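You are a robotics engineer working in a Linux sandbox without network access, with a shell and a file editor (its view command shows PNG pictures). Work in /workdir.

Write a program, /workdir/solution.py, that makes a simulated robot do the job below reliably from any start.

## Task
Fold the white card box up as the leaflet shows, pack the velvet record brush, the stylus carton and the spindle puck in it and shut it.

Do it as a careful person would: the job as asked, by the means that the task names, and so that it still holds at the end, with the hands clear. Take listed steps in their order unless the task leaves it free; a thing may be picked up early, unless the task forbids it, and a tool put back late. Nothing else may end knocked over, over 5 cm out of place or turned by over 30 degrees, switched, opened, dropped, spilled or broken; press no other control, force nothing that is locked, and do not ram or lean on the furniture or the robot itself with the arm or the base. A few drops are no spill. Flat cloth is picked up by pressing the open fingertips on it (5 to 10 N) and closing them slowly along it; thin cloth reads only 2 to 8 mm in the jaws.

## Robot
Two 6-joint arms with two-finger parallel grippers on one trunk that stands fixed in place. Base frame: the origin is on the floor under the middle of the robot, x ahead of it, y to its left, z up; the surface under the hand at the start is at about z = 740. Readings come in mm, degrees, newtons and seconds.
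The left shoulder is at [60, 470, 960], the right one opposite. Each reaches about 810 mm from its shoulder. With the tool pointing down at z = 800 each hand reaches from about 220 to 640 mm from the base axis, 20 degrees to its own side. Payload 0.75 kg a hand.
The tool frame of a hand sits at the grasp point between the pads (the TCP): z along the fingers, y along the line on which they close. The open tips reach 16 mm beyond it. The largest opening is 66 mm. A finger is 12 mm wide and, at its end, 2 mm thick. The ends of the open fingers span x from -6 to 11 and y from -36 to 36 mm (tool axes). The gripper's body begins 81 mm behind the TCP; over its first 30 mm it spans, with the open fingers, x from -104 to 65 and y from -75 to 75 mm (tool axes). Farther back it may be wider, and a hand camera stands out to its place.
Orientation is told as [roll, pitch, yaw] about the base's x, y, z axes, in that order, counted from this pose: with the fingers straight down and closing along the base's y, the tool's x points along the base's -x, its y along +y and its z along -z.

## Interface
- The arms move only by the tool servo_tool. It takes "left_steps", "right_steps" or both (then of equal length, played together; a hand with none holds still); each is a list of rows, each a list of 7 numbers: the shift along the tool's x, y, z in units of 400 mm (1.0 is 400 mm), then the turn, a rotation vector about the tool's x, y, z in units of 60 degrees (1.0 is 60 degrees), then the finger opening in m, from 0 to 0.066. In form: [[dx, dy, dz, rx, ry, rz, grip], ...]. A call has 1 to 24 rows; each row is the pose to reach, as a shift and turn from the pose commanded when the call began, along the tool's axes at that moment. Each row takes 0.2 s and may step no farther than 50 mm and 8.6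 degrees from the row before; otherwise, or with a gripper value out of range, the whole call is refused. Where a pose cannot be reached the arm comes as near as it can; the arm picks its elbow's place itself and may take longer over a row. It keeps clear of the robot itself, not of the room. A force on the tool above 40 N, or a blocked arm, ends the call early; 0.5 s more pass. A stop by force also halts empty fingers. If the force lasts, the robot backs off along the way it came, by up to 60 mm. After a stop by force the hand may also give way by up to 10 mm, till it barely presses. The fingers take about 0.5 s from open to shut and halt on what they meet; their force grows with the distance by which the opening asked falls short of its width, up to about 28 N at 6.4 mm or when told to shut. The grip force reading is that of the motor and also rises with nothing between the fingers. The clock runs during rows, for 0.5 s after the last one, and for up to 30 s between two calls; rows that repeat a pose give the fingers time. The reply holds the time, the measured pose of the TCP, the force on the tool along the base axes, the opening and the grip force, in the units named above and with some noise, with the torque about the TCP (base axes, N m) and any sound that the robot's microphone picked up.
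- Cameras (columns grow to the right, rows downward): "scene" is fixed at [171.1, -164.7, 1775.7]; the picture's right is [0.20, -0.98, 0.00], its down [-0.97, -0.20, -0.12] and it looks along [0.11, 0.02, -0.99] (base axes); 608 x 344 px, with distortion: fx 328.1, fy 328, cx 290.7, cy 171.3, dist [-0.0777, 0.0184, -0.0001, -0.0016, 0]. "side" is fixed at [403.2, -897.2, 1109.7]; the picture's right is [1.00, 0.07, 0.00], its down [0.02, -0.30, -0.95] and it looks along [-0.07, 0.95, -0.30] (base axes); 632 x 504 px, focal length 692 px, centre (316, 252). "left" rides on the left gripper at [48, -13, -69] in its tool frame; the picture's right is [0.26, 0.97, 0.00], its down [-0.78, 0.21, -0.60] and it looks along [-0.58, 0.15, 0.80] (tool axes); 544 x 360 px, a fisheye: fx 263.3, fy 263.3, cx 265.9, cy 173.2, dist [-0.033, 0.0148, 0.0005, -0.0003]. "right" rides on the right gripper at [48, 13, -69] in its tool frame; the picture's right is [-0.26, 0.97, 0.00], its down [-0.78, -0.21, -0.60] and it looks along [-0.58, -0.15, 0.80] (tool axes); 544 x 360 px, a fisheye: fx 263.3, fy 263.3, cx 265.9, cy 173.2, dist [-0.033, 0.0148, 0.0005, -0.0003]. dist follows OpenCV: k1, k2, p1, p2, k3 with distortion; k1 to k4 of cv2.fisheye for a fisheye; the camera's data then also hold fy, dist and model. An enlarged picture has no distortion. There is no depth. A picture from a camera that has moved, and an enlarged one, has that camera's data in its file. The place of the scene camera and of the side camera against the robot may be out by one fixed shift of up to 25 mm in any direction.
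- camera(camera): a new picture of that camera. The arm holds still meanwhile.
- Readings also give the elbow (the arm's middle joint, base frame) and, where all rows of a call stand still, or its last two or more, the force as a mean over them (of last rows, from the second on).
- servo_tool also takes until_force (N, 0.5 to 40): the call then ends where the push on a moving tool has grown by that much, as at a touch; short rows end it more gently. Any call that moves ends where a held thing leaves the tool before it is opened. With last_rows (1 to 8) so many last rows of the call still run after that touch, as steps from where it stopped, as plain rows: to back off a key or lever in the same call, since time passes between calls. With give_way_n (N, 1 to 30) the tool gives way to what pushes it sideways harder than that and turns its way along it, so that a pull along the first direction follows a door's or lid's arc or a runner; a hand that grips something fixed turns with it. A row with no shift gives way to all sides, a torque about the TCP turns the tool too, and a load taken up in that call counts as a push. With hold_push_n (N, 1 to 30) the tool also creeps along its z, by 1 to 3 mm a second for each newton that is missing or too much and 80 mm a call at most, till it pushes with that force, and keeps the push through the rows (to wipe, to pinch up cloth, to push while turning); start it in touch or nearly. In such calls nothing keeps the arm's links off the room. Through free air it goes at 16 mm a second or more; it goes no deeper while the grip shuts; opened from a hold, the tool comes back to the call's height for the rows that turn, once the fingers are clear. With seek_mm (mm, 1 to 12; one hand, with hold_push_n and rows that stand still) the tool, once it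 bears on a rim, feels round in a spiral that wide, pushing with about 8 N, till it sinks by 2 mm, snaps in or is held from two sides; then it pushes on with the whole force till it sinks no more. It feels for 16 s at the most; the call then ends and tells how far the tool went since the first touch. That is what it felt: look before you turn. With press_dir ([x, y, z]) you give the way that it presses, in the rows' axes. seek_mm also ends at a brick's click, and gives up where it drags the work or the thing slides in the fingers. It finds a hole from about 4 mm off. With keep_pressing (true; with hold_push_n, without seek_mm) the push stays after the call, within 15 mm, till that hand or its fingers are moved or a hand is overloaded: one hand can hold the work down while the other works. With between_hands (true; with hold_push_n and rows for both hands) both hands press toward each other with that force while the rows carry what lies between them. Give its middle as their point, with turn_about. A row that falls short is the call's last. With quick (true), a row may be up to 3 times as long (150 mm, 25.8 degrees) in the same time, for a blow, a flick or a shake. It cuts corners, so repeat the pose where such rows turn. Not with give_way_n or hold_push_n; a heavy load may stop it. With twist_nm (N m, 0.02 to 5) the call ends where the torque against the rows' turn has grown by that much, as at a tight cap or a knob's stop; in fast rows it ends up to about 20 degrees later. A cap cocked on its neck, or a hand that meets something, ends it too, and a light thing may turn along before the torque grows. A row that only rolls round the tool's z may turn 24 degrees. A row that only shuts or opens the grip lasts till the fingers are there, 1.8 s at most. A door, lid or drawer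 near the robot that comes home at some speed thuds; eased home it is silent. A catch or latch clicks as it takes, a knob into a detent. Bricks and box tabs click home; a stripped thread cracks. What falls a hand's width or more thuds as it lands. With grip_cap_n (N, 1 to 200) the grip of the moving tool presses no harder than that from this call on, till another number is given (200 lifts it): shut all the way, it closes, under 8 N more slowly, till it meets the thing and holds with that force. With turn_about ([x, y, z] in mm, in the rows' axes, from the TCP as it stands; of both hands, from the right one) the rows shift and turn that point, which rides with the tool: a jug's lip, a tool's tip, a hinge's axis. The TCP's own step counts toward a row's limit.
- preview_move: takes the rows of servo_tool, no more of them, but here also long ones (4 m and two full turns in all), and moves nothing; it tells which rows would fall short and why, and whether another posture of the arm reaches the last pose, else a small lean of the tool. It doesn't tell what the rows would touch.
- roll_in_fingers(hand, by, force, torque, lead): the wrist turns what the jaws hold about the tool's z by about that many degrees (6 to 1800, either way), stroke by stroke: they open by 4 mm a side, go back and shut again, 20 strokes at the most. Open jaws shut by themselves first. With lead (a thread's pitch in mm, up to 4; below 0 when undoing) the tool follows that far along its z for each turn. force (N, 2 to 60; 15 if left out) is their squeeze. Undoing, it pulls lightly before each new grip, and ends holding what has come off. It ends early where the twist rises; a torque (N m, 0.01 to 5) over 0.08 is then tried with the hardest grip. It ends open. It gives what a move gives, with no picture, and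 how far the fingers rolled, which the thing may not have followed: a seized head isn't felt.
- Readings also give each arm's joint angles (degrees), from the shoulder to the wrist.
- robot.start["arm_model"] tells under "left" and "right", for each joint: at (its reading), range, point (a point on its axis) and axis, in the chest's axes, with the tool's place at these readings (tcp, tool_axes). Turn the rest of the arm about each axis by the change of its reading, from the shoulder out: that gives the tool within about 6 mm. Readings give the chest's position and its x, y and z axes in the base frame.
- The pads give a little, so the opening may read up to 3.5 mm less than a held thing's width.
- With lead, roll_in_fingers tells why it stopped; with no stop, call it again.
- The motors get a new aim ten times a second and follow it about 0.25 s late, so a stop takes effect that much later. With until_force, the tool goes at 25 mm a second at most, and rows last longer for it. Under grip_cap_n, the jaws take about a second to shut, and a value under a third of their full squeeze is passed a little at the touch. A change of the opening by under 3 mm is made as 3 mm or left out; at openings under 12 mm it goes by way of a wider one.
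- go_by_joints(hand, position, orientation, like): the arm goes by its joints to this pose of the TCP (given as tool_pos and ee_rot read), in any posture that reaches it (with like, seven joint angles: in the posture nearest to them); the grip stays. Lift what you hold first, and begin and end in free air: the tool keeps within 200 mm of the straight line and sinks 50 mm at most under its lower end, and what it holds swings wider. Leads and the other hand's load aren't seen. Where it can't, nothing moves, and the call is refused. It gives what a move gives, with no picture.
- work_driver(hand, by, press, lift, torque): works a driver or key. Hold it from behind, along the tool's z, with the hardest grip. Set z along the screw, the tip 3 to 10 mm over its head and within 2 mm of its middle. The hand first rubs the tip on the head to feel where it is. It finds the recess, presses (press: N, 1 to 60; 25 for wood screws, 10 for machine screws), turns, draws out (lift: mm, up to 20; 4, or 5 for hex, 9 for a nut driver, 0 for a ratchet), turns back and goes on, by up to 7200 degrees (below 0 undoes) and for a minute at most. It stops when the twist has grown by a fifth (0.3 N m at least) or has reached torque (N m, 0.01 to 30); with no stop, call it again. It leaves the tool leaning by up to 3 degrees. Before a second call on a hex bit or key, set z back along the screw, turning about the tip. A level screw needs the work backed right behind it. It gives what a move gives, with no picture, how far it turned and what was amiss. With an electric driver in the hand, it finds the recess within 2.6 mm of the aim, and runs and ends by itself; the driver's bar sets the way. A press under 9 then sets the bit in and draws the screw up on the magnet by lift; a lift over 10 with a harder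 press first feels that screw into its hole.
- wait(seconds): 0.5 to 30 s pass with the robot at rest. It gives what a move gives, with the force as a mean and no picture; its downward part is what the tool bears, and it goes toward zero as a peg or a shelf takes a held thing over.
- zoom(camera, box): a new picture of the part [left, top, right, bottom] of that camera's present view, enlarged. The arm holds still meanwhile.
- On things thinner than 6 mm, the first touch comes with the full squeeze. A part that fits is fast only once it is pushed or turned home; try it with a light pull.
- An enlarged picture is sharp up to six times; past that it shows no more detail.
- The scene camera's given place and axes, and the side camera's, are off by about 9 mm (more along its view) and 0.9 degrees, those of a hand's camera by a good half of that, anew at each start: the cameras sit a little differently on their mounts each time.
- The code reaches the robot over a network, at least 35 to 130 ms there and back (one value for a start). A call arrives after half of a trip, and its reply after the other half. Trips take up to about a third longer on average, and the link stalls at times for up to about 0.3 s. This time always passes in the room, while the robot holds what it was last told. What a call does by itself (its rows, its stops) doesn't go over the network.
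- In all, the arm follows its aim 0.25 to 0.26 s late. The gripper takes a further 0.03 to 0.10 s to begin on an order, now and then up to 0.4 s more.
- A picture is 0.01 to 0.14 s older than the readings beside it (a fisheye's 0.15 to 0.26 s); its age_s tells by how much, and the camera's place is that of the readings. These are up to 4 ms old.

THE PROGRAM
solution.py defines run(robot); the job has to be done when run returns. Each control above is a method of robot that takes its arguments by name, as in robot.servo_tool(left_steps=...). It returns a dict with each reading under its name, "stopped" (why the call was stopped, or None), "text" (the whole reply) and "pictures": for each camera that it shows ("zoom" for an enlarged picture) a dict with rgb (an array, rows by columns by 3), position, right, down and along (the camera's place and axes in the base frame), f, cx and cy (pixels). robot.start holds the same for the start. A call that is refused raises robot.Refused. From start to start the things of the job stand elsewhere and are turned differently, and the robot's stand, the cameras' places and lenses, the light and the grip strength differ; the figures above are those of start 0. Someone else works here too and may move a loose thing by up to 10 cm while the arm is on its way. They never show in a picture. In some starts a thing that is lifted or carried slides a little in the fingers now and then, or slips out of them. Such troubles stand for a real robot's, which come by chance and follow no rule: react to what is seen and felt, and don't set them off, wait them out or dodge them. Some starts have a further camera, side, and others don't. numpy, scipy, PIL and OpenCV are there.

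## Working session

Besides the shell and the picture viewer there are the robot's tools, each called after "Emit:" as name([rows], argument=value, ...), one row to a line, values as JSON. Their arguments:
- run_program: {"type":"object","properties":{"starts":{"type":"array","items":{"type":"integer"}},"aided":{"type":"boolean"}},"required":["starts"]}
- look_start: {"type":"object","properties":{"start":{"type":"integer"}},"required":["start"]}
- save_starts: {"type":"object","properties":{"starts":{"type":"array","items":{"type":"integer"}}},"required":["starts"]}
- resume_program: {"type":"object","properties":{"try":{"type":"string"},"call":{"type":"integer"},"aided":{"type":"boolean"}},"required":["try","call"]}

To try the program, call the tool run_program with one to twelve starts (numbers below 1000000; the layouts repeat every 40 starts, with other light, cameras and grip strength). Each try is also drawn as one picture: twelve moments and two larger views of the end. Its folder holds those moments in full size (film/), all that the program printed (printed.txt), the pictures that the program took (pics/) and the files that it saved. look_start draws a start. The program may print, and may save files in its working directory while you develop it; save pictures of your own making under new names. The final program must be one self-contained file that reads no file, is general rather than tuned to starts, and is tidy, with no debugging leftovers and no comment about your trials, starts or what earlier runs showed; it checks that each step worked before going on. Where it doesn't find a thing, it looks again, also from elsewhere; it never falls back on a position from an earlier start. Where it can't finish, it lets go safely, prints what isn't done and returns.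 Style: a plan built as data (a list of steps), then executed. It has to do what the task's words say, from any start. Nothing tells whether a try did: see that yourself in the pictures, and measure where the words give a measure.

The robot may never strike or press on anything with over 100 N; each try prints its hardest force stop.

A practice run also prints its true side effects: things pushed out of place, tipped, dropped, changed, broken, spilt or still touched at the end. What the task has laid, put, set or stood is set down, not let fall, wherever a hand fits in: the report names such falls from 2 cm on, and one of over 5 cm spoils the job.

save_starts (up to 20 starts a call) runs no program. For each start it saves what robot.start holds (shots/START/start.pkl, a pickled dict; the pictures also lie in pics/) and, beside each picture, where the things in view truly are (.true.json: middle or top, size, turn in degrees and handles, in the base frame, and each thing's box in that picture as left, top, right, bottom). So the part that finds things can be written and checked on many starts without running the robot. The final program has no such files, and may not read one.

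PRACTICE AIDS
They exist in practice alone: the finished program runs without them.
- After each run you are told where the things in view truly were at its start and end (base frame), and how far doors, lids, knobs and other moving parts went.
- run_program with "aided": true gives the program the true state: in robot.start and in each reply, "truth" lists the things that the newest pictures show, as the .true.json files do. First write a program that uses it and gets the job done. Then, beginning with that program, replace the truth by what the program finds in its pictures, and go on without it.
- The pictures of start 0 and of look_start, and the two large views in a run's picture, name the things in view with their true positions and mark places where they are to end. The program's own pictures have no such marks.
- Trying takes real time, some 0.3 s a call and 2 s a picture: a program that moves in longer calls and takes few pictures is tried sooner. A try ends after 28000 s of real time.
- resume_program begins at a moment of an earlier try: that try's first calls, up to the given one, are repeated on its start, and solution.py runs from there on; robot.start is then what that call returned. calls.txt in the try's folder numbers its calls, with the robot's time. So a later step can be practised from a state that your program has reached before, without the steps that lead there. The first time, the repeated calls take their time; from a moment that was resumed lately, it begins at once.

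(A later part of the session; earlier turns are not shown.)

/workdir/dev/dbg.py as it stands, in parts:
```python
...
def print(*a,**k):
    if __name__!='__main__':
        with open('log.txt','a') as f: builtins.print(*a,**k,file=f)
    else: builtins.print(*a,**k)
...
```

```bash
cd /workdir && cat src/a_head.py src/b_arm.py
```

```text
"""Folds the white card box, packs the brush, the carton and the puck into it and shuts it.

Lengths are in mm, angles in degrees and forces in newtons. The box frame has its origin on the table
under the middle of the box's floor, x toward the right side wall and y toward the lid.
"""
from dataclasses import dataclass, replace

import cv2
import numpy as np
from scipy.spatial.transform import Rotation

HANDS = ("left", "right")
TABLE = 740.0
X, Y, Z = np.eye(3)


class Trouble(Exception):
    """A step that could not be done."""


# ---------------------------------------------------------------- geometry

def unit(v):
    v = np.asarray(v, float)
    return v / np.linalg.norm(v)


def cosd(a):
    return np.cos(np.radians(a))


def sind(a):
    return np.sin(np.radians(a))


def wrap(a, period=360.0):
    return (a + period / 2) % period - period / 2


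def Rx(a):
    c, s = cosd(a), sind(a)
    return np.array([[1, 0, 0], [0, c, -s], [0, s, c]])


def Ry(a):
    c, s = cosd(a), sind(a)
    return np.array([[c, 0, s], [0, 1, 0], [-s, 0, c]])


def Rz(a):
    c, s = cosd(a), sind(a)
    return np.array([[c, -s, 0], [s, c, 0], [0, 0, 1]])


def turn(vector):
    """Rotation matrix of a rotation vector in degrees."""
    return cv2.Rodrigues(np.radians(np.asarray(vector, float)))[0]


def turn_of(R):
    """Rotation vector, in degrees, of a rotation matrix."""
    return np.degrees(Rotation.from_matrix(R).as_rotvec())


@dataclass
class Frame:
    origin: np.ndarray
    axes: np.ndarray

    def __call__(self, *point):
        """Base coordinates of a point, or of an array of points, given in this frame."""
        return np.asarray(point[0] if len(point) == 1 else point, float) @ self.axes.T + self.origin

    def local(self, point):
        return (np.asarray(point, float) - self.origin) @ self.axes

    def child(self, origin, axes):
        return Frame(self(origin), self.axes @ axes)


def on_table(x, y, yaw):
    return Frame(np.array([x, y, TABLE]), Rz(yaw))


# ---------------------------------------------------------------- the arms

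SHOULDER = {"left": np.array([60.0, 470, 960]), "right": np.array([60.0, -470, 960])}
JOINT_SIGN = {"left": np.array([-1.0, 1, 1, -1, 1, -1]), "right": np.ones(6)}
UPPER_ARM, FOREARM, WRIST, ELBOW_BEND = 305.9, 300.0, 199.7, 11.2
JOINT_RANGE = np.array([[-175, 175], [-104, 70], [2, 178], [-175, 175], [-105, 126], [-175, 175.0]])
STIFFNESS = np.array([2.6, 4, 6, 2.7, 2.4, 2])      # N m per degree
DOWN = np.diag([-1.0, 1, -1])                       # the tool at roll, pitch and yaw zero
FLANGE = Ry(90)
TIP = np.array([3.5, 0, 17])                        # middle of the fingers' ends, tool frame
TIP_HALF_WIDTH = 5.0
WIDE = 66.0


def chain(hand, q):
    """Tool position, tool axes, and a point and the axis of each joint."""
    q = np.asarray(q, float) * JOINT_SIGN[hand]
    shoulder = SHOULDER[hand]
    upper = Rz(q[0]) @ Ry(q[1] + ELBOW_BEND)
    elbow = shoulder + upper[:, 2] * UPPER_ARM
    fore = upper @ Ry(q[2] - ELBOW_BEND - 90)
    wrist = elbow + fore[:, 0] * FOREARM
    rolled = fore @ Rx(q[3])
    bent = rolled @ Ry(q[4])
    R = bent @ Rx(q[5]) @ FLANGE
    points = np.array([shoulder, shoulder, elbow, wrist, wrist, wrist])
    axes = np.array([Z, upper[:, 1], upper[:, 1], fore[:, 0], rolled[:, 1], bent[:, 0]])
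    return wrist + R[:, 2] * WRIST, R, points, axes * JOINT_SIGN[hand][:, None]


def forward(hand, q):
    return Frame(*chain(hand, q)[:2])


def inverse(hand, position, R, flipped=False):
    """Joint angles, elbow up, that bring the tool to this pose, or None."""
    w = position - R[:, 2] * WRIST - SHOULDER[hand]
    d = np.linalg.norm(w)
    if not 60 < d < UPPER_ARM + FOREARM - 1:
        return None
    waist = np.degrees(np.arctan2(w[1], w[0]))
    lean = np.degrees(np.arctan2(np.hypot(w[0], w[1]), w[2])
                      - np.arccos((UPPER_ARM ** 2 + d * d - FOREARM ** 2) / (2 * UPPER_ARM * d)))
    bend = 180 - np.degrees(np.arccos((UPPER_ARM ** 2 + FOREARM ** 2 - d * d) / (2 * UPPER_ARM * FOREARM)))
    M = (Rz(waist) @ Ry(lean + bend - 90)).T @ R @ FLANGE.T
    s = -1 if flipped else 1
    wrist = np.degrees([np.arctan2(s * M[1, 0], -s * M[2, 0]), s * np.arccos(np.clip(M[0, 0], -1, 1)),
                        np.arctan2(s * M[0, 1], s * M[0, 2])])
    return np.r_[waist, lean - ELBOW_BEND, bend + ELBOW_BEND, wrist] * JOINT_SIGN[hand]


def joint_torques(hand, q, point, force):
    """Torques (N m) with which the joints exert a force at a point."""
    _, _, points, axes = chain(hand, q)
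    return np.cross(axes, point - points) @ force / 1000


def slack(hand, q):
    """By how much friction holds each joint back, and by how much it sags."""
    _, R, points, axes = chain(hand, q)
    shoulder, elbow, wrist = points[1:4]
    weight = np.zeros(6)
    for at, mass, joints in (((shoulder + elbow) / 2, 0.8, 2), ((elbow + wrist) / 2, 0.7, 3),
                             (wrist + R[:, 2] * 80, 0.9, 6)):
        weight[:joints] -= 9.81e-3 * mass * np.cross(axes, at - points)[:joints, 2]
    friction = np.array([0.15, 0.5 + 0.07 * weight[1], 0.35, 0.2, 0.3, 0.18])
    sag = np.array([0, 0.21 * (weight[1] - 4.3), -0.65 * (weight[2] - 3.6), 0, 1.2 * weight[4], 0])
    return friction, sag


@dataclass
class Aim:
    """Where a hand is to be.

    point is where the end of one finger (finger: +1 or -1 along the tool's y) or the middle between
    them (0) is to lie, corner which of its corners (+1 or -1 along the tool's x; 0: its middle).
    span is the distance between the fingers, grip the opening asked for, push the force to exert.
    """
    point: np.ndarray
    axes: np.ndarray
    span: float = 0.0
    finger: float = 0.0
    corner: float = 0.0
    grip: float = None
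    push: tuple = (0.0, 0.0, 0.0)

    @property
    def offset(self):
        return TIP + [self.corner * TIP_HALF_WIDTH, self.finger * self.span / 2, 0]

    @property
    def tool(self):
        return Frame(self.point - self.axes @ self.offset, self.axes)

    @property
    def opening(self):
        return self.span if self.grip is None else self.grip

    def moved(self, shift, **changes):
        return replace(self, point=self.point + shift, **changes)

    def seen_as(self, other):
        """The same pose, told by the point of the hand that the other aim uses."""
        same = replace(self, finger=other.finger, corner=other.corner)
        return replace(same, point=self.tool(same.offset))

    def toward(self, other, t):
        start = self.seen_as(other)

        def mix(a, b):
            return np.asarray(a) * (1 - t) + np.asarray(b) * t

        return replace(other, point=mix(start.point, other.point), span=mix(self.span, other.span),
                       axes=self.axes @ turn(turn_of(self.axes.T @ other.axes) * t),
                       grip=mix(self.opening, other.opening), push=mix(self.push, other.push))


class Arm:
    """One arm: its readings, its calibration and what it was last told."""

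    def __init__(self, hand, reply):
        self.hand = hand
        self.offsets = np.zeros(6)      # true joint angles less the readings
        self.mount = np.zeros(6)        # shift and turn of the hand's camera from its nominal place
        self.bias = np.zeros(6)         # what slack() misses
        self.way = np.zeros(6)          # the way each joint last moved
        self.read(reply)
        self.rebase(self.opening)

    def read(self, reply):
        hand = self.hand
        coarse = np.array(reply[hand + "_joint angles"], float)[[0, 1, 3, 4, 5, 6]]
        R = Rotation.from_euler("xyz", reply[hand + "_ee_rot"], degrees=True).as_matrix() @ DOWN
        fine = inverse(hand, np.array(reply[hand + "_tool_pos"], float), R, coarse[4] < 0)
        self.q = coarse if fine is None or abs(fine - coarse).max() > 2 else fine
        self.force = np.array(reply[hand + "_wrist_force"], float)
        self.opening = reply[hand + "_opening"]
        self.squeeze = reply[hand + "_finger_force"]

    def rebase(self, grip):
        """Take the measured pose as the commanded one."""
        self.sent, self.goal = self.q.copy(), self.q.copy()
        self.aim = replace(self.now(), grip=grip)

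    @property
    def tool(self):
        return forward(self.hand, self.q + self.offsets)

    def now(self, like=None):
        """The measured pose as an aim."""
        aim = Aim(self.tool(TIP), self.tool.axes, self.opening)
        return aim if like is None else aim.seen_as(like)

    def solve(self, aim):
        """Joint readings at which the hand is at the aim, or None."""
        q = inverse(self.hand, aim.tool.origin, aim.axes)
        if q is None:
            return None
        q = q - self.offsets
        return q if ((q > JOINT_RANGE[:, 0] + 4) & (q < JOINT_RANGE[:, 1] - 4)).all() else None

    def command(self, q, aim):
        """Joint angles to ask for so that the soft joints come to rest at q and exert the aim's push."""
        friction, sag = slack(self.hand, q)
        lead = joint_torques(self.hand, q + self.offsets, aim.point, np.asarray(aim.push)) / STIFFNESS
        if np.any(aim.push):
            self.way = np.clip(lead / 0.6, -0.5, 0.5)
        else:
            self.way = np.clip(self.way + (q - self.goal) / 0.12, -1, 1)
        self.goal, self.aim = q, aim
        return q - sag - self.bias + lead + friction * self.way

    def line(self, aims, step, swing):
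        """Straight stretches through the aims, as (joint angles, aim) for each row."""
        path, last = [], self.aim
        for aim in aims:
            n = max(np.linalg.norm(aim.point - last.seen_as(aim).point) / step,
                    np.linalg.norm(turn_of(last.axes.T @ aim.axes)) / swing,
                    np.linalg.norm(np.subtract(aim.push, last.push)) / 6, abs(aim.span - last.span) / 14, 1)
            n = int(np.ceil(n - 1e-6))
            path += [last.toward(aim, i / n) for i in range(1, n)] + [aim]
            last = aim
        path = [(self.solve(aim), aim) for aim in path]
        if any(q is None for q, _ in path):
            raise Trouble(f"the {self.hand} hand does not reach {aims[-1].point.round()}")
        return path

    def sweep(self, aims):
        """Like line(), but straight in the joints' angles."""
        path, last = [], self.goal
        for aim in aims:
            q = self.solve(aim)
            if q is None:
                raise Trouble(f"the {self.hand} hand does not reach {aim.point.round()}")
            n = int(np.ceil(max(abs(q - last) @ [1 / 3, 1 / 3, 1 / 5, 1 / 9, 1 / 9, 1 / 9] / 1.5, 1)))
            path += [(last + (q - last) * i / n, aim) for i in range(1, n + 1)]
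            last = q
        return path

    def rows(self, path):
        """Commanded joint angles and openings for a path, in steps that a row may take."""
        out, last = [], self.sent
        for q, aim in path:
            q = self.command(q, aim)
            a, b = forward(self.hand, last), forward(self.hand, q)
            n = int(max(np.linalg.norm(b.origin - a.origin) / 42,
                        np.linalg.norm(turn_of(a.axes.T @ b.axes)) / 7.5)) + 1
            out += [(last + (q - last) * i / n, aim.opening) for i in range(1, n + 1)]
            last = q
        return out


class Arms:
    """Moves the two arms along aims."""

    def __init__(self, robot):
        self.robot = robot
        self.reply = robot.start
        self.arm = {hand: Arm(hand, robot.start) for hand in HANDS}
        self.sounds = []

    def __getitem__(self, hand):
        return self.arm[hand]

    def take(self, reply):
        self.reply = reply
        for arm in self.arm.values():
            arm.read(reply)

    def anchor(self, hand):
        """Command an absolute pose close by, from which the relative rows can be reckoned."""
        arm = self.arm[hand]
        tool = forward(hand, arm.q)
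        position = tool.origin + 4 * Z
        angles = Rotation.from_matrix(tool.axes @ DOWN).as_euler("xyz", degrees=True)
        self.take(self.robot.go_by_joints(hand=hand, position=position.tolist(), orientation=angles.tolist()))
        arm.rebase(arm.aim.opening)
        arm.sent = inverse(hand, position, tool.axes, arm.q[4] < 0)

    def play(self, paths, **options):
        """Run the hands' paths together. Returns whether they ran to their ends."""
        rows = {hand: self.arm[hand].rows(path) for hand, path in paths.items()}
        count = max(map(len, rows.values()))
        for first in range(0, count, 24):
            steps = {}
            for hand, own in rows.items():
                arm = self.arm[hand]
                start, steps[hand + "_steps"] = forward(hand, arm.sent), []
                for i in range(first, min(first + 24, count)):
                    arm.sent, opening = own[min(i, len(own) - 1)]
                    tool = forward(hand, arm.sent)
                    row = np.r_[start.local(tool.origin) / 400, turn_of(start.axes.T @ tool.axes) / 60,
                                np.clip(opening, 0, WIDE) / 1000]
                    steps[hand + "_steps"].append(row.tolist())
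            self.take(self.robot.servo_tool(**steps, **options))
            if self.reply["stopped"]:
                for hand in rows:
                    self.arm[hand].rebase(self.arm[hand].aim.opening)
                return False
        return True

    def move(self, hand, *aims, step=25.0, swing=6.0, **options):
        return self.play({hand: self.arm[hand].line(aims, step, swing)}, **options)

    def stay(self, hand, rows=2, **options):
        arm = self.arm[hand]
        return self.play({hand: [(arm.goal, arm.aim)] * rows}, **options)

    def swing_to(self, hand, *aims):
        arm = self.arm[hand]
        done = self.play({hand: arm.sweep(aims)})
        arm.bias += 0.6 * np.clip(arm.q - arm.goal, -1.5, 1.5)
        return done

    def settle(self, hand, within=1.0, tries=3):
        """Nudge the joints until the hand rests at its aim."""
        arm = self.arm[hand]
        for _ in range(tries):
            if np.linalg.norm(arm.tool(TIP) - arm.aim.tool(TIP)) < within:
                return
            error = arm.goal - arm.q
            off = abs(error) > [0.06, 0.06, 0.08, 0.15, 0.15, 0.3]
            arm.bias -= np.where(off, error, 0) * np.where(np.sign(error) != np.sign(arm.way), 0.7, 0.9)
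            arm.way = np.where(off, np.sign(error), arm.way)
            self.stay(hand)
```

```bash
cd /workdir && cat dev/dbg.py dev/sk.py dev/e13.py dev/flat.py dev/an3.py dev/mont.py
```

```text
# ======== DEV ========
import builtins, pickle, json, time
np.set_printoptions(precision=1,suppress=True,linewidth=200)
def print(*a,**k):
    if __name__!='__main__':
        with open('log.txt','a') as f: builtins.print(*a,**k,file=f)
    else: builtins.print(*a,**k)
SHORT={'right side':'RS','left side':'LS','right front ear':'RFE','left front ear':'LFE','right back ear':'RBE','left back ear':'LBE','front wall':'FW','wall top':'WT','inner wall':'IW','back wall':'BW','lid':'LID','right lid wing':'RW','left lid wing':'LW','lid flap':'FL'}
TRUTH={}
def tru(r,only=None,quiet=False):
    o={}
    for t in r.get('truth',[]):
        n=t['name'].replace('white card box ','')
        if n in SHORT: o[SHORT[n]]=t['now']
        elif n=='white card box': o['box']=tuple(int(v) for v in (*t['centre'],t['yaw'],t['tilt']))
        elif 'centre' in t: TRUTH[n]=t
    new={k:v for k,v in o.items() if (k=='box' and v!=TRUTH.get(k)) or (k!='box' and abs(v-TRUTH.get(k,0))>.35) or k in (only or ())}
    TRUTH.update(new if not quiet else o)
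    if not quiet: print(' |',' '.join(f'{k}={v}' for k,v in new.items()))
    return TRUTH
OFF8={'left':[-1.11,-0.3,0.04,2.84,0.3,-2.88],'right':[0.68,-0.72,1.15,-0.36,-2.83,0.07]}
KNOWN=set()
_take=Arms.take
def take(s,r):
    _take(s,r)
    if r.get('stopped'): print('STOPPED',r['stopped'])
    if not KNOWN: KNOWN.update(s.robot.start.keys())
    for k in r:
        if k not in KNOWN and 'mean' not in k and 'joints allow' not in k and 'stop' not in k: print('!!',k,str(r[k])[:300])
Arms.take=take
def show(A,h,tag,F=None,only=None):
    a=A[h]; n=a.now(a.aim); F=F or Frame(np.zeros(3),np.eye(3))
    print(f"{tag} {h[0]}",F.local(n.point),'err',F.axes.T@(n.point-a.aim.point),'F',(F.axes.T@a.force).round().astype(int),'op',a.opening,a.squeeze,end=''); tru(A.reply,only)
def distort(pic,P):
    x=P[:,0]/P[:,2]; y=P[:,1]/P[:,2]; m=pic.get('model')
    if m=='fisheye':
        r=np.hypot(P[:,0],P[:,1])+1e-9; t=np.arctan2(r,P[:,2]); k=pic['dist']
        td=t*(1+k[0]*t**2+k[1]*t**4+k[2]*t**6+k[3]*t**8); x=P[:,0]/r*td; y=P[:,1]/r*td
    elif m:
        k1,k2,p1,p2,k3=pic['dist']; r2=x*x+y*y; f=1+k1*r2+k2*r2**2+k3*r2**3
        x,y=x*f+2*p1*x*y+p2*(r2+2*x*x),y*f+p1*(r2+2*y*y)+2*p2*x*y
    return np.c_[pic['f']*x+pic['cx'],pic.get('fy',pic['f'])*y+pic['cy']]
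PICS={}
def peek(A,c,pt,size):
    if c not in PICS: PICS[c]=A.robot.camera(camera=c)['pictures'][c]
    pic=PICS[c]; R=np.array([pic['right'],pic['down'],pic['along']],float).T; P=(np.array([pt],float)-pic['position'])@R
    uv=distort(pic,P)[0]; H,W=pic['rgb'].shape[:2]; w=size*pic['f']/P[0,2]/2; h=w*H/W
    u=np.clip(uv[0],w,W-w); v=np.clip(uv[1],h,H-h)
    r=A.robot.zoom(camera=c,box=[int(b) for b in (u-w,v-h,u+w,v+h)]); tru(r,quiet=True); return r
def begin(robot,off=OFF8):
    A=Arms(robot); tru(robot.start,quiet=True)
    for h in HANDS:
        A[h].offsets=np.array(off[h],float); A.anchor(h)
    return A
def boxnow(A,dyaw=0):
    tru(A.robot.camera(camera='scene'),quiet=True); b=TRUTH['box']; return on_table(b[0],b[1],b[3]+dyaw)
def hinge_aim(H,u,z,roll,span,lean=0,flip=1,finger=-1,v=0,**k):
    R=H.axes@Ry(-roll)@Rx(lean)@Rz(-90*flip)@DOWN
    corner=float(np.clip(-R[2,0]*30,-1,1))
    return Aim(H(u,v,z),R,span,finger*flip,corner,**k)
def holdat(A,h,p,az,tilt,f=25):
    R=Rz(az)@Ry(-tilt)@DOWN; a=Aim(p,R,0,0,float(np.clip(-R[2,0]*30,-1,1)))
    A.swing_to(h,a.moved(Z*110)); A.move(h,a.moved(Z*10)); A.settle(h); A.move(h,a,a.moved(0,push=(0,0,-f)),step=3); show(A,h,'hold')
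def unhold(A,h,up=110):
    a=A[h].aim; A.move(h,a.moved(0,push=(0,0,0)),a.moved(Z*up,push=(0,0,0)))
def hframe(B,name,v=0):
    x,y,yaw,L={'RS':(86.6,0,0,53.4),'LS':(-86.6,0,180,53.4),'RW':(82,228,0,45.3),'LW':(-82,228,180,45.3),'FL':(0,288.8,90,44.6),'IW':(0,-141.4,-90,52)}[name]
    return B.child([x,y,0],Rz(yaw)).child([0,v,0],np.eye(3)),L
def lift(A,h,H,L,lean=0,flip=1,top=28,name=None):
    a=A[h]; P=(0,0,-22.); d=min(66-L-4.5,13)
    G=lambda *x,**k: hinge_aim(H,*x,lean=lean,flip=flip,**k)
    A.swing_to(h,G(-d,90,-2.5,66)); A.move(h,G(-d,9,-2.5,66)); A.settle(h)
    A.move(h,G(-d,3,-2.5,66),G(-d,3,-2.5,66,push=P),step=3); show(A,h,'press',H)
    u,_,z=H.local(a.now(a.aim).point)
    A.move(h,G(u,z,-2.5,L-u+1,grip=L-u-10,push=P),grip_cap_n=9.5); A.stay(h,4); show(A,h,'closed',H)
    u,_,z=H.local(a.now(a.aim).point); w=a.opening
    A.move(h,G(u,z,top,w-1,grip=a.aim.grip,push=P),swing=3); A.stay(h,3); show(A,h,'rolled',H,[name])
    A.move(h,G(u,z,top,66,push=P),G(u,z,top,66,push=P),G(u,z,top,66),G(u,z+4,10,66),G(u,z+3,0,66),grip_cap_n=200); show(A,h,'let go',H,[name])
def overfold(A,h,H,L,goal,lean=0,flip=1,name=None,th0=12):
    a=A[h]; r=L-14
    G=lambda u,z,**k: hinge_aim(H,u,z,0,66,lean=lean,flip=flip,finger=1,**k)
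    arc=lambda t: G(r*cosd(t),1.5+r*sind(t))
    def ang():
        u,_,z=H.local(a.now(a.aim).point); return np.degrees(np.arctan2(z-1.5,u)+np.arcsin(1.5/np.hypot(u,z-1.5)))
    A.move(h,G(L+4,5)); A.settle(h); show(A,h,'beside',H,[name])
    A.move(h,G(L-4,5),*[G(L*cosd(t)-5,L*sind(t)-8) for t in (25,35,45,55)],G(15,r),*[arc(t) for t in range(90,int(goal)+1,8)],step=6); show(A,h,f'over {ang():.1f}',H,[name])
    for k in range(4):
        e=goal-ang()
        if e<1.5 or a.force[2]>20: break
        A.move(h,a.aim.moved(H.axes@np.array([-sind(goal),0,cosd(goal)])*min(6,np.radians(e)*r*1.5))); show(A,h,f'more {ang():.1f}',H,[name])
    A.stay(h,10); show(A,h,f'dwell {ang():.1f}',H,[name])
    A.move(h,*[arc(t) for t in range(int(goal),70,-10)],G(22,r),G(22,85)); show(A,h,'rest',H,[name])
def run(robot):
    A=begin(robot); B=boxnow(A,.3)
    A.swing_to('left',Aim(B(0,250,200),DOWN,66))
    holdat(A,'right',B(0,60,3),65,30); B=boxnow(A,.3); peek(A,'scene',B(0,220,0),400)
    H,L=hframe(B,'RW'); lift(A,'left',H,L,name='RW'); overfold(A,'left',H,L,178,name='RW')
    A.take(robot.wait(seconds=20)); tru(A.reply,['RW'])
    B=boxnow(A,.3);peek(A,'scene',B(0,220,0),400)
    H,L=hframe(B,'FL'); lift(A,'left',H,L,name='FL'); overfold(A,'left',H,L,178,name='FL')
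    A.take(robot.wait(seconds=20)); tru(A.reply,['FL'])
    peek(A,'side',B(0,220,30),400)
HALF=[(0,-193.4),(29.5,-193.4),(32,-196.5),(62.5,-196.5),(65,-193.4),(81.2,-193.4),(84.2,-136.2),(88,-136.2),(88,-86),(89.8,-86),(89.8,-138.6),(127.7,-138.6),(137.8,-119),(137.8,-79.1),(140,-79.1),(140,79.1),(137.8,79.1),(137.8,119),(127.7,138.6),(89.8,138.6),(89.8,81),(87,81),(87,135.5),(82.6,135.5),(82.6,141.5),(92,143.5),(101,150),(109,159),(118,173.5),(127.3,191),(127.3,264.3),(82.6,281.2),(82.6,288.8),(77.3,288.8),(65.8,333.4),(0,333.4)]
def outline():
    P=np.array(HALF+[(-x,y) for x,y in HALF[-2:0:-1]],float)
    loops=[P]+[np.array([(a,-78),(a,-73.3),(b,-73.3),(b,-78)]) for a,b in((29.3,66),(-66,-29.3))]
    pts=[];nrm=[];idx=[];k=0
    for L in loops:
        for a,b in zip(L,np.roll(L,-1,0)):
            l=np.linalg.norm(b-a); t=(b-a)/l; k+=1
            if l<7: continue
            for s in np.linspace(2.5,l-2.5,max(2,int(l/4))):
                pts.append([*(a+t*s),0]); nrm.append([t[1],-t[0],0]); idx.append(k)
    return np.array(pts),np.array(nrm),np.array(idx)
def sample(im,uv):
    return cv2.remap(im,uv[...,0].astype(np.float32),uv[...,1].astype(np.float32),cv2.INTER_LINEAR,borderMode=cv2.BORDER_CONSTANT,borderValue=np.nan)
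def fitflat(pic,c,yaw,dbg=None,wins=(30,20,12,6,4,3,3)):
    """camera pose given the blank's pose"""
    P,N,I=outline(); P=P@Rz(yaw).T+[c[0],c[1],743]; N=N@Rz(yaw).T
    im=cv2.GaussianBlur(pic['rgb'].astype(np.float32),(0,0),0.6); w=im.min(2)*.5+im[...,2]*.5; 
    top=np.percentile(w,97); v=im.max(2)
    dark=cv2.dilate(cv2.morphologyEx((v<0.27*top).astype(np.uint8),cv2.MORPH_OPEN,np.ones((7,7))),np.ones((9,9))).astype(np.float32)
    p=np.array(pic['position'],float); R=camR(pic); u,_,vt=np.linalg.svd(R); R=u@vt
    pr=lambda X,p,R: distort(pic,(X-p)@R)
    for win in wins:
        uv=pr(P,p,R); T=np.cross([0,0,1],N); t=pr(P+T,p,R)-uv; n=np.c_[t[:,1],-t[:,0]]; n/=np.linalg.norm(n,axis=1)[:,None]
        n*=np.sign(((pr(P+N,p,R)-uv)*n).sum(1))[:,None]
        s=np.arange(-win-1,win+1.01,.5); S=sample(w,uv[:,None]+n[:,None]*s[None,:,None])
        g=np.nan_to_num(S[:,:-4]-S[:,4:]); s=s[2:-2]; j=g.argmax(1).clip(1,len(s)-2); a=np.arange(len(g))
        g0,g1,g2=g[a,j-1],g[a,j],g[a,j+1]; off=s[j]+.25*((g0-g2)/np.minimum(g0-2*g1+g2,-1e-3)).clip(-2,2)
        tg=uv+n*off[:,None]
        ok=(g1>0.15*top)&(sample(dark,tg[:,None])[:,0]<.1)&(((P-p)@R)[:,2]>0.3*np.linalg.norm(P-p,axis=1))&(S[a,j]>0.5*top)
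        for it in range(5):
            f=lambda x: ((pr(P[ok],p+x[:3],rv(x[3:]/300)@R)-tg[ok])*n[ok]).sum(1)
            r=f(np.zeros(6)); J=np.array([(f(e*.01)-r)/.01 for e in np.eye(6)]).T
            W=1/(1+(r/(win/5))**2)**2
            x=-np.linalg.solve(J.T@(J*W[:,None])+np.eye(6)*0.02*win**2/9,J.T@(W*r)); p=p+x[:3]; R=rv(x[3:]/300)@R
    good=abs(r)<1
    if dbg:
        o=cv2.resize(pic['rgb'][:,:,::-1],None,fx=2,fy=2)
        for q,k in zip(pr(P,p,R),ok): cv2.circle(o,tuple(map(int,q*2+1)),1,(0,0,255) if k else (255,0,0),-1)
        cv2.imwrite(dbg,o)
    scale=np.linalg.norm(pr(P+N,p,R)-pr(P,p,R),axis=1)
    return p,R,dict(n=int(good.sum()),of=int(ok.sum()),rms=float(np.sqrt(np.mean(r[good]**2))),sd=np.sqrt(np.diag(np.linalg.inv(J.T@(J*W[:,None]))))*.3,res=(I[ok][good],(r/scale[ok])[good]))
for f in('base','kin','flat'): exec(open(f'dev/{f}.py').read())
from scipy.optimize import least_squares
np.set_printoptions(precision=2)
T,data=pickle.load(open('runs/005_start8/data.pkl','rb'))
c=T['white card box']['centre']; d=np.array(T['white card box lid']['centre'])-T['white card box inner wall']['centre']; yaw=np.degrees(np.arctan2(-d[0],d[1]))
from collections import defaultdict
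res=defaultdict(list)
def grav(h,q):
    p,R,pts,ax=fk(h,q,True); el,w=pts[2],pts[3]
    ms=[((SH[h]+el)/2,.8,2),((el+w)/2,.7,3),(w+R[:,2]*80,.9,6)]
    return np.array([sum(np.cross(x-pts[j],[0,0,-9.81*m])@ax[j] for x,m,n in ms if j<n) for j in range(6)])/1000*sgn(h)
for h in('left','right'):
    O=[]
    for D in data:
        if D['h']!=h: continue
        pic=D['pic']; p,R,info=fitflat(pic,c,yaw)
        for i,r in zip(*info['res']): res[i].append(r)
        Rt=rpy2R(D['r'][h+'_ee_rot']); pt=D['r'][h+'_tool_pos']
        O.append((ik(h,pt,Rt),Rt.T@(pic['position']-pt),Rt.T@camR(pic),p,R,info['sd'],q6(D['r'],h)))
    print(np.mean([o[1] for o in O],0),np.std([o[1] for o in O],0))
    cp=np.mean([o[1] for o in O],0); cR=Rot.from_matrix([o[2] for o in O]).mean().as_matrix()
    for mode in (0,1,2):
      def f(x,pr=False):
        out=[]
        for q,_,_,p,R,sd,_ in O:
            g=grav(h,q)
            P,Q=fk(h,q+x[:6]+(x[12:18]*g if mode>0 else 0)); 
            e=np.r_[P+Q@(cp+x[6:9])-p-(np.r_[x[18:20],0] if mode>1 else 0),logR(Q@rv(np.radians(x[9:12]))@cR@R.T)*200]; out.append(e)
        if pr: return np.array(out)
        return np.r_[np.ravel(out),x[:6]/4,x[6:9]/6,x[9:12]/.8,x[12:18]/3,x[18:]/2]
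      s=least_squares(f,np.zeros(20)); print(h,mode,s.x,'\n   rms',f(s.x,1).std(0))
    print(f(s.x,1)); print(np.mean([o[5] for o in O],0))
P,N,I=outline()
for i in sorted(res):
    if abs(np.median(res[i]))>.35: print(i,P[I==i].mean(0)[:2],N[I==i][0][:2],len(res[i]),round(-np.median(res[i]),2))
import cv2,numpy as np,glob,sys
def mont(fs,cols=3,w=520,out='pics/a.png',gam=.8):
    I=[]
    for f in fs:
        i=cv2.imread(f); i=cv2.resize(i,(w,int(i.shape[0]*w/i.shape[1])),interpolation=cv2.INTER_AREA); i=(255*(i/255.)**gam).astype(np.uint8)
        cv2.putText(i,f.split('/')[-1][:-4],(4,14),0,.5,(0,255,255),1); I.append(i)
    H=max(i.shape[0] for i in I); I=[cv2.copyMakeBorder(i,0,H-i.shape[0],0,0,0) for i in I]
    while len(I)%cols: I.append(I[0]*0)
    cv2.imwrite(out,np.vstack([np.hstack(I[k:k+cols]) for k in range(0,len(I),cols)]))
if __name__=='__main__':
    d=sorted(glob.glob('runs/'+sys.argv[1]+'*'))[-1] if sys.argv[1]!='last' else sorted(glob.glob('runs/*'))[-1]
    fs=[f for f in sorted(glob.glob(d+'/'+sys.argv[2]+'.png')) if '/000_' not in f]
    if len(sys.argv)>3: fs=eval('fs['+sys.argv[3]+']') if ':' in sys.argv[3] else [fs[int(k)] for k in sys.argv[3].split(',')]
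    cols=int(sys.argv[4]) if len(sys.argv)>4 else 3
    mont(fs,min(cols,len(fs)),int(sys.argv[5]) if len(sys.argv)>5 else 480); print(d,len(fs))
def plot(panels,out='pics/a.png',W=330,H=300):
    """panels: list of (title,[(x,y),...])"""
    I=[]; cols=[(0,0,255),(0,150,0),(255,0,0),(0,150,200),(200,0,200),(100,100,100)]
    for t,S in panels:
        im=np.full((H,W,3),255,np.uint8); X=np.concatenate([s[0] for s in S]); Y=np.concatenate([s[1] for s in S])
        x0,x1,y0,y1=X.min(),X.max()+1e-9,Y.min(),Y.max()+1e-9
        f=lambda x,y:(int(15+(x-x0)/(x1-x0)*(W-30)),int(H-15-(y-y0)/(y1-y0)*(H-45)))
        cv2.line(im,f(0,y0),f(0,y1),(200,200,200)); cv2.line(im,f(x0,0),f(x1,0),(200,200,200))
        for k,(x,y) in enumerate(S):
            P=[f(a,b) for a,b in zip(x,y)]; cv2.polylines(im,[np.array(P)],False,cols[k%6],1,cv2.LINE_AA)
            for p in P: cv2.circle(im,p,2,cols[k%6],-1)
        cv2.putText(im,f'{t} x {x0:.1f}..{x1:.1f} y {y0:.1f}..{y1:.1f}',(4,14),0,.45,(0,0,0),1); I.append(im)
    cv2.imwrite(out,np.hstack(I))
```

View /workdir/start0/pics/000_scene.png

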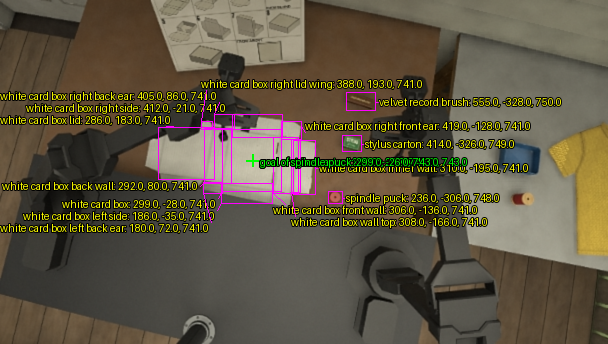

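```bash
cd /workdir && ls pics start0 start0/pics shots/8 shots/8/pics runs/022_start8 runs/022_start8/film && cat runs/022_start8/log.txt && python3 -c "
import json
for t in json.load(open('shots/8/pics/000_scene.true.json')): print(t)
" | cut -c1-420
```

```text
pics:
a.png
grip.png
leaf.png
m0.png
m1.png
rect.png
t.png

runs/022_start8:
calls.txt
film
film.png
log.txt
pics
printed.txt
solution.py

runs/022_start8/film:
00_0s.png
01_12s.png
02_21s.png
03_26s.png
04_38s.png
05_49s.png
06_56s.png
07_77s.png
08_88s.png
09_99s.png
10_111s.png
11_132s.png

shots/8:
pics
start.pkl

shots/8/pics:
000_left.json
000_left.png
000_left.true.json
000_right.json
000_right.png
000_right.true.json
000_scene.json
000_scene.png
000_scene.true.json
000_side.json
000_side.png
000_side.true.json

start0:
pics

start0/pics:
000_left.json
000_left.png
000_right.json
000_right.png
000_scene.json
000_scene.png
000_side.json
000_side.png
hold r [340.6 128.8 743.3] err [ 1.1 -0.1  0.3] F [ 7 13 24] op 0.0 18.8 | 
press l [-10.9   0.1   3.3] err [2.1 0.1 0.3] F [ 0  1 20] op 65.7 0.1 | box=(342, 69, 741, 3, 0)
closed l [-10.8   0.1   2.8] err [ 0.2  0.1 -0.5] F [-1  1 24] op 55.1 7.5 | 
STOPPED stopped in row 11 (left hand): the force on the tool passed its limit at 49 N (the readings are from after the stop); the commanded pose is now the measured one
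!! stops so far 1, the hardest at 49 N
!! stopped in row 11 (left hand) the force on the tool passed its limit at 49 N (the readings are from after the stop); the commanded pose is now the measured one
!! stops so far 1, the hardest at 49 N
rolled l [11.9  0.2 15.2] err [ 1.2 -0.4  0.9] F [-2  1  0] op 46.5 0.0 | box=(343, 69, 741, 3, 0) RW=0.1
!! stops so far 1, the hardest at 49 N
let go l [-6.8 -2.8 12.5] err [ 4.  -2.8  6.7] F [-8  4  3] op 66.0 0.1 | box=(342, 68, 742, 3, 0) RW=0.1
!! stops so far 1, the hardest at 49 N
!! stops so far 1, the hardest at 49 N
!! stops so far 1, the hardest at 49 N
beside l [49.7  0.2  6. ] err [0.4 0.2 1. ] F [-8  4  5] op 66.0 0.0 | RW=0.1
!! stops so far 1, the hardest at 49 N
!! stops so far 1, the hardest at 49 N
over 178.0 l [-28.2  -2.5   4. ] err [ 3.1 -2.5  1.4] F [ 1 -1  4] op 66.0 0.1 | RW=0.1
!! stops so far 1, the hardest at 49 N
dwell 178.6 l [-28.5  -2.5   3.7] err [ 2.8 -2.5  1.1] F [ 2 -1  8] op 65.7 0.1 | RW=0.1
!! stops so far 1, the hardest at 49 N
rest l [19.3  1.1 82.3] err [-2.7  1.1 -2.7] F [-2  0 -7] op 66.0 0.0 | RW=0.1
!! stops so far 1, the hardest at 49 N
 | RW=0.1
!! stops so far 1, the hardest at 49 N
!! stops so far 1, the hardest at 49 N
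!! stops so far 1, the hardest at 49 N
!! stops so far 1, the hardest at 49 N
!! stops so far 1, the hardest at 49 N
!! stops so far 1, the hardest at 49 N
press l [-13.8  -0.7   3.3] err [-0.8 -0.7  0.3] F [-1 -6 22] op 66.0 0.0 | 
!! stops so far 1, the hardest at 49 N
!! stops so far 1, the hardest at 49 N
closed l [-11.5  -0.5   3. ] err [ 2.3 -0.5 -0.3] F [ 2 -3 17] op 56.4 7.1 | box=(342, 69, 742, 3, 0)
!! stops so far 1, the hardest at 49 N
!! stops so far 1, the hardest at 49 N
rolled l [-7.9  0.5  3.7] err [3.6 0.5 0.7] F [ 4  4 18] op 50.8 6.0 | box=(342, 69, 742, 4, 0) FL=37.4
!! stops so far 1, the hardest at 49 N
let go l [-12.6  -1.5   6.6] err [-1.1 -1.5  0.6] F [-4 -7 -6] op 65.7 0.1 | box=(342, 69, 741, 4, 0) FL=15.1
!! stops so far 1, the hardest at 49 N
!! stops so far 1, the hardest at 49 N
!! stops so far 1, the hardest at 49 N
beside l [48.2  0.   4.1] err [-0.4  0.  -0.9] F [-4 -6 -6] op 65.7 0.1 | box=(342, 69, 742, 4, 0) FL=15.1
!! stops so far 1, the hardest at 49 N
!! stops so far 1, the hardest at 49 N
over 179.8 l [-30.3   0.3   3.1] err [0.3 0.3 0.6] F [4 5 4] op 65.7 0.1 | box=(343, 50, 741, 4, 0) FL=15.9
!! stops so far 1, the hardest at 49 N
dwell 179.8 l [-30.8  -0.1   3.1] err [-0.2 -0.1  0.6] F [3 4 3] op 65.7 0.1 | FL=15.9
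!! stops so far 1, the hardest at 49 N
rest l [24.7  4.8 80.1] err [ 2.7  4.8 -4.9] F [-1  0 -7] op 65.7 0.1 | FL=15.9
!! stops so far 1, the hardest at 49 N
 | box=(343, 50, 742, 4, 0) FL=15.9
time_s
things
```

View /workdir/pics/leaf.png

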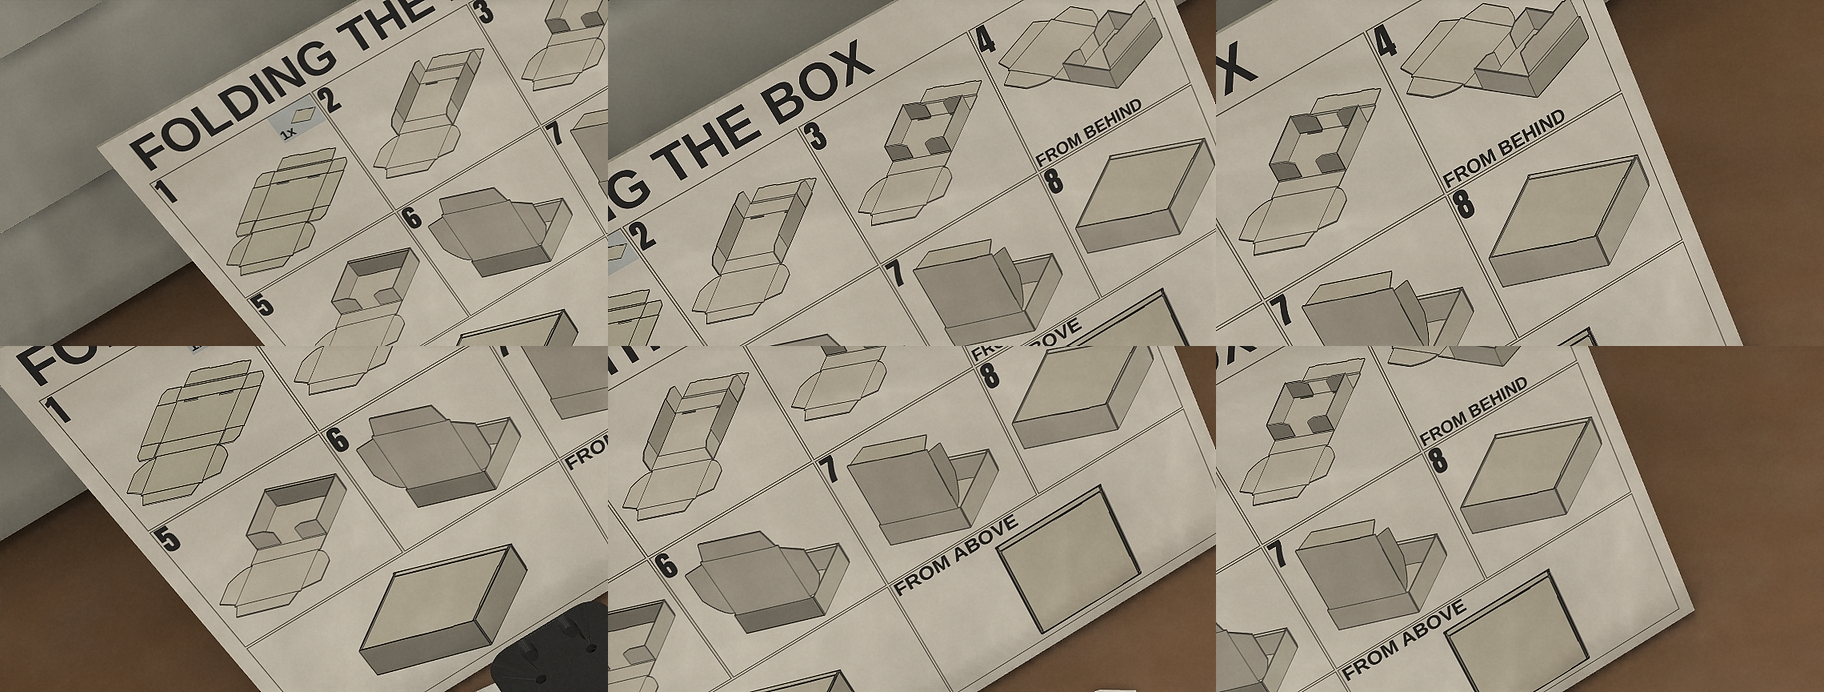

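```bash
cd /workdir && python3 -c "
import json
for t in json.load(open('shots/8/pics/000_scene.true.json'))['things']: print(t)
" | cut -c1-520
```

```text
{'name': 'white card box', 'centre': [343.0, 69.0, 741.0], 'size': [173.0, 163.0, 3.0], 'yaw': 3.0, 'tilt': 0, 'foot_top_z': [740.0, 743.0], 'box': [198, 138, 288, 231]}
{'name': 'velvet record brush', 'centre': [423.0, -366.0, 750.0], 'size': [90.0, 30.0, 20.0], 'yaw': -64.0, 'tilt': 0, 'foot_top_z': [740.0, 760.0], 'box': [391, 83, 426, 117]}
{'name': 'white card box inside', 'top': [342.0, 71.0, 743.0], 'size': [146.0, 126.0], 'yaw': 3.0}
{'name': 'stylus carton', 'centre': [437.0, -241.0, 749.0], 'size': [52.0, 38.0, 18.0], 'yaw': 93.0, 'tilt': 0, 'foot_top_z': [740.0, 758.0], 'box': [344, 97, 370, 121]}
{'name': 'spindle puck', 'centre': [465.0, -150.0, 748.0], 'size': [38.0, 38.0, 17.0], 'yaw': 19.0, 'tilt': 0, 'foot_top_z': [740.0, 757.0], 'box': [308, 101, 325, 117]}
{'name': 'white card box back wall', 'centre': [336.0, 177.0, 741.0], 'moves': 'turns', 'axis': [1.0, 0.06, 0.0], 'pivot': [338.0, 151.0, 741.0], 'now': -0.0, 'shut_open': [90.0, 0.0], 'box': [180, 162, 220, 239]}
{'name': 'white card box left side', 'centre': [230.0, 62.0, 741.0], 'moves': 'turns', 'axis': [-0.06, 1.0, 0.0], 'pivot': [256.0, 64.0, 741.0], 'now': -0.0, 'shut_open': [90.0, 0.0], 'box': [221, 207, 295, 252]}
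{'name': 'white card box right side', 'centre': [456.0, 76.0, 741.0], 'moves': 'turns', 'axis': [0.06, -1.0, 0.0], 'pivot': [429.0, 74.0, 741.0], 'now': -0.0, 'shut_open': [90.0, 0.0], 'box': [215, 118, 262, 147]}
{'name': 'white card box front wall', 'centre': [349.0, -39.0, 741.0], 'moves': 'turns', 'axis': [-1.0, -0.06, 0.0], 'pivot': [347.0, -12.0, 741.0], 'now': -0.0, 'shut_open': [90.0, 0.0], 'box': [263, 130, 310, 207]}
{'name': 'white card box left back ear', 'centre': [223.0, 170.0, 741.0], 'handles': [[233.0, 193.0, 741.0]], 'moves': 'turns', 'axis': [1.0, 0.06, 0.0], 'pivot': [224.0, 140.0, 741.0], 'now': 0.0, 'shut_open': [90.0, 0.0], 'box': [197, 232, 228, 259]}
{'name': 'white card box right back ear', 'centre': [449.0, 183.0, 741.0], 'handles': [[443.0, 205.0, 741.0]], 'moves': 'turns', 'axis': [1.0, 0.06, 0.0], 'pivot': [452.0, 154.0, 741.0], 'now': 0.0, 'shut_open': [90.0, 0.0]}
{'name': 'white card box wall top', 'centre': [351.0, -69.0, 741.0], 'moves': 'turns', 'axis': [-1.0, -0.06, 0.0], 'pivot': [351.0, -65.0, 741.0], 'now': -0.0, 'shut_open': [90.0, 0.0], 'box': [285, 131, 312, 197]}
{'name': 'white card box left front ear', 'centre': [236.0, -45.0, 741.0], 'handles': [[248.0, -67.0, 741.0]], 'moves': 'turns', 'axis': [-1.0, -0.06, 0.0], 'pivot': [234.0, -16.0, 741.0], 'now': -0.0, 'shut_open': [90.0, 0.0], 'box': [287, 200, 317, 228]}
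{'name': 'white card box right front ear', 'centre': [462.0, -32.0, 741.0], 'handles': [[459.0, -55.0, 741.0]], 'moves': 'turns', 'axis': [-1.0, -0.06, 0.0], 'pivot': [461.0, -2.0, 741.0], 'now': -0.0, 'shut_open': [90.0, 0.0], 'box': [255, 114, 285, 137]}
{'name': 'white card box inner wall', 'centre': [352.0, -98.0, 741.0], 'handles': [[354.0, -116.0, 741.0]], 'moves': 'turns', 'axis': [-1.0, -0.06, 0.0], 'pivot': [351.0, -72.0, 741.0], 'now': -0.0, 'shut_open': [90.0, 0.0], 'box': [287, 124, 332, 197]}
{'name': 'white card box lid', 'centre': [330.0, 280.0, 741.0], 'moves': 'turns', 'axis': [1.0, 0.06, 0.0], 'pivot': [335.0, 203.0, 741.0], 'now': 0.0, 'shut_open': [90.0, 0.0], 'box': [122, 183, 197, 261]}
```

View /workdir/runs/022_start8/film/06_56s.png

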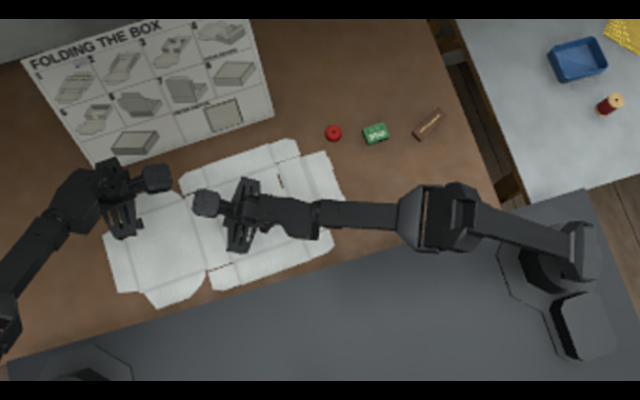

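```bash
cd /workdir && python3 -c "
import json,glob
seen={}
for f in glob.glob('shots/8/pics/*.true.json')+glob.glob('shots/3/pics/*.true.json'):
    for t in json.load(open(f))['things']:
        if t['name'] not in seen and ('wing' in t['name'] or 'flap' in t['name'] or 'white' not in t['name']): seen[t['name']]=t; print(f,t)
" | cut -c1-420; grep -h "over\|more\|dwell\|rest" runs/021*/log.txt | head -20; head -5 runs/022_start8/calls.txt; tail -3 runs/022_start8/calls.txt; cat runs/022_start8/printed.txt | head
```

```text
shots/8/pics/000_side.true.json {'name': 'velvet record brush', 'centre': [423.0, -366.0, 750.0], 'size': [90.0, 30.0, 20.0], 'yaw': -64.0, 'tilt': 0, 'foot_top_z': [740.0, 760.0], 'box': [348, 178, 367, 199]}
shots/8/pics/000_side.true.json {'name': 'stylus carton', 'centre': [437.0, -241.0, 749.0], 'size': [52.0, 38.0, 18.0], 'yaw': 93.0, 'tilt': 0, 'foot_top_z': [740.0, 758.0], 'box': [324, 199, 346, 217]}
shots/8/pics/000_side.true.json {'name': 'spindle puck', 'centre': [465.0, -150.0, 748.0], 'size': [38.0, 38.0, 17.0], 'yaw': 19.0, 'tilt': 0, 'foot_top_z': [740.0, 757.0], 'box': [300, 216, 318, 231]}
   rest l [45.3 -0.6 34. ] err [ 0.3 -0.6  4. ] rot [-0.1 -0.4 -0.2] F [-9  8  3] op 39.6 0.0 | RS=50.9 LFE=1.4
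   rest l [45.9 -0.3 33.4] err [ 0.9 -0.3  3.4] rot [-0.3 -0.  -0.2] F [-10   7   2] op 39.6 0.0 | box=(340, 72, 742, 3, 0) FW=0.0 RS=58.2 BW=-0.2
   rest l [45.6 -0.  34. ] err [ 0.6 -0.   4. ] rot [-0.2 -0.5 -0.1] F [-7  8  2] op 39.6 0.1 | box=(340, 72, 742, 3, 0) RS=69.1 RBE=-0.9 RFE=-1.2
   rest l [45.5  0.6 33.5] err [0.5 0.6 3.5] rot [-0.  -0.4  0. ] F [-9  7  2] op 39.6 0.0 | box=(340, 72, 742, 3, 0) RS=73.5 RBE=-1.3
   rest l [46.1 -0.2 33.4] err [ 1.1 -0.2  3.4] rot [-0.2 -0.3 -0.3] F [-8  8  3] op 39.6 0.2 | box=(340, 72, 742, 3, 0) RS=77.3 RBE=-0.8 RFE=-0.9
   rest l [45.7 -0.3 33.7] err [ 0.7 -0.3  3.7] rot [-0.2 -0.4 -0.3] F [-9  7  2] op 39.6 0.5 | box=(340, 72, 742, 3, 0) RS=78.4
   rest l [45.  -1.1 34.2] err [-0.  -1.1  4.2] rot [-0.2 -0.2 -0.3] F [-9  7  2] op 39.6 0.2 | box=(340, 73, 742, 3, 0) RS=78.4 RBE=-1.1 RFE=-1.0
   rest l [44.7 -0.7 34.5] err [-0.3 -0.7  4.5] rot [-0.  -0.2 -0.1] F [-9  7  3] op 39.6 0.6 | box=(340, 73, 742, 3, 0) RS=78.3 RBE=-15.8 RFE=-15.6
rest l [69.4  0.4 89.8] err [-0.6  0.4 -0.2] rot [ 0.   0.1 -0.3] F [ 0  0 -6] op 39.6 0.2 | RS=58.7 RFE=-6.9 RBE=-7.0
1 0.8 s go_by_joints
2 1.6 s go_by_joints
3 1.6 s camera
4 6.6 s servo_tool
5 12.0 s servo_tool
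54 131.4 s wait
55 131.4 s camera
56 131.5 s zoom
```

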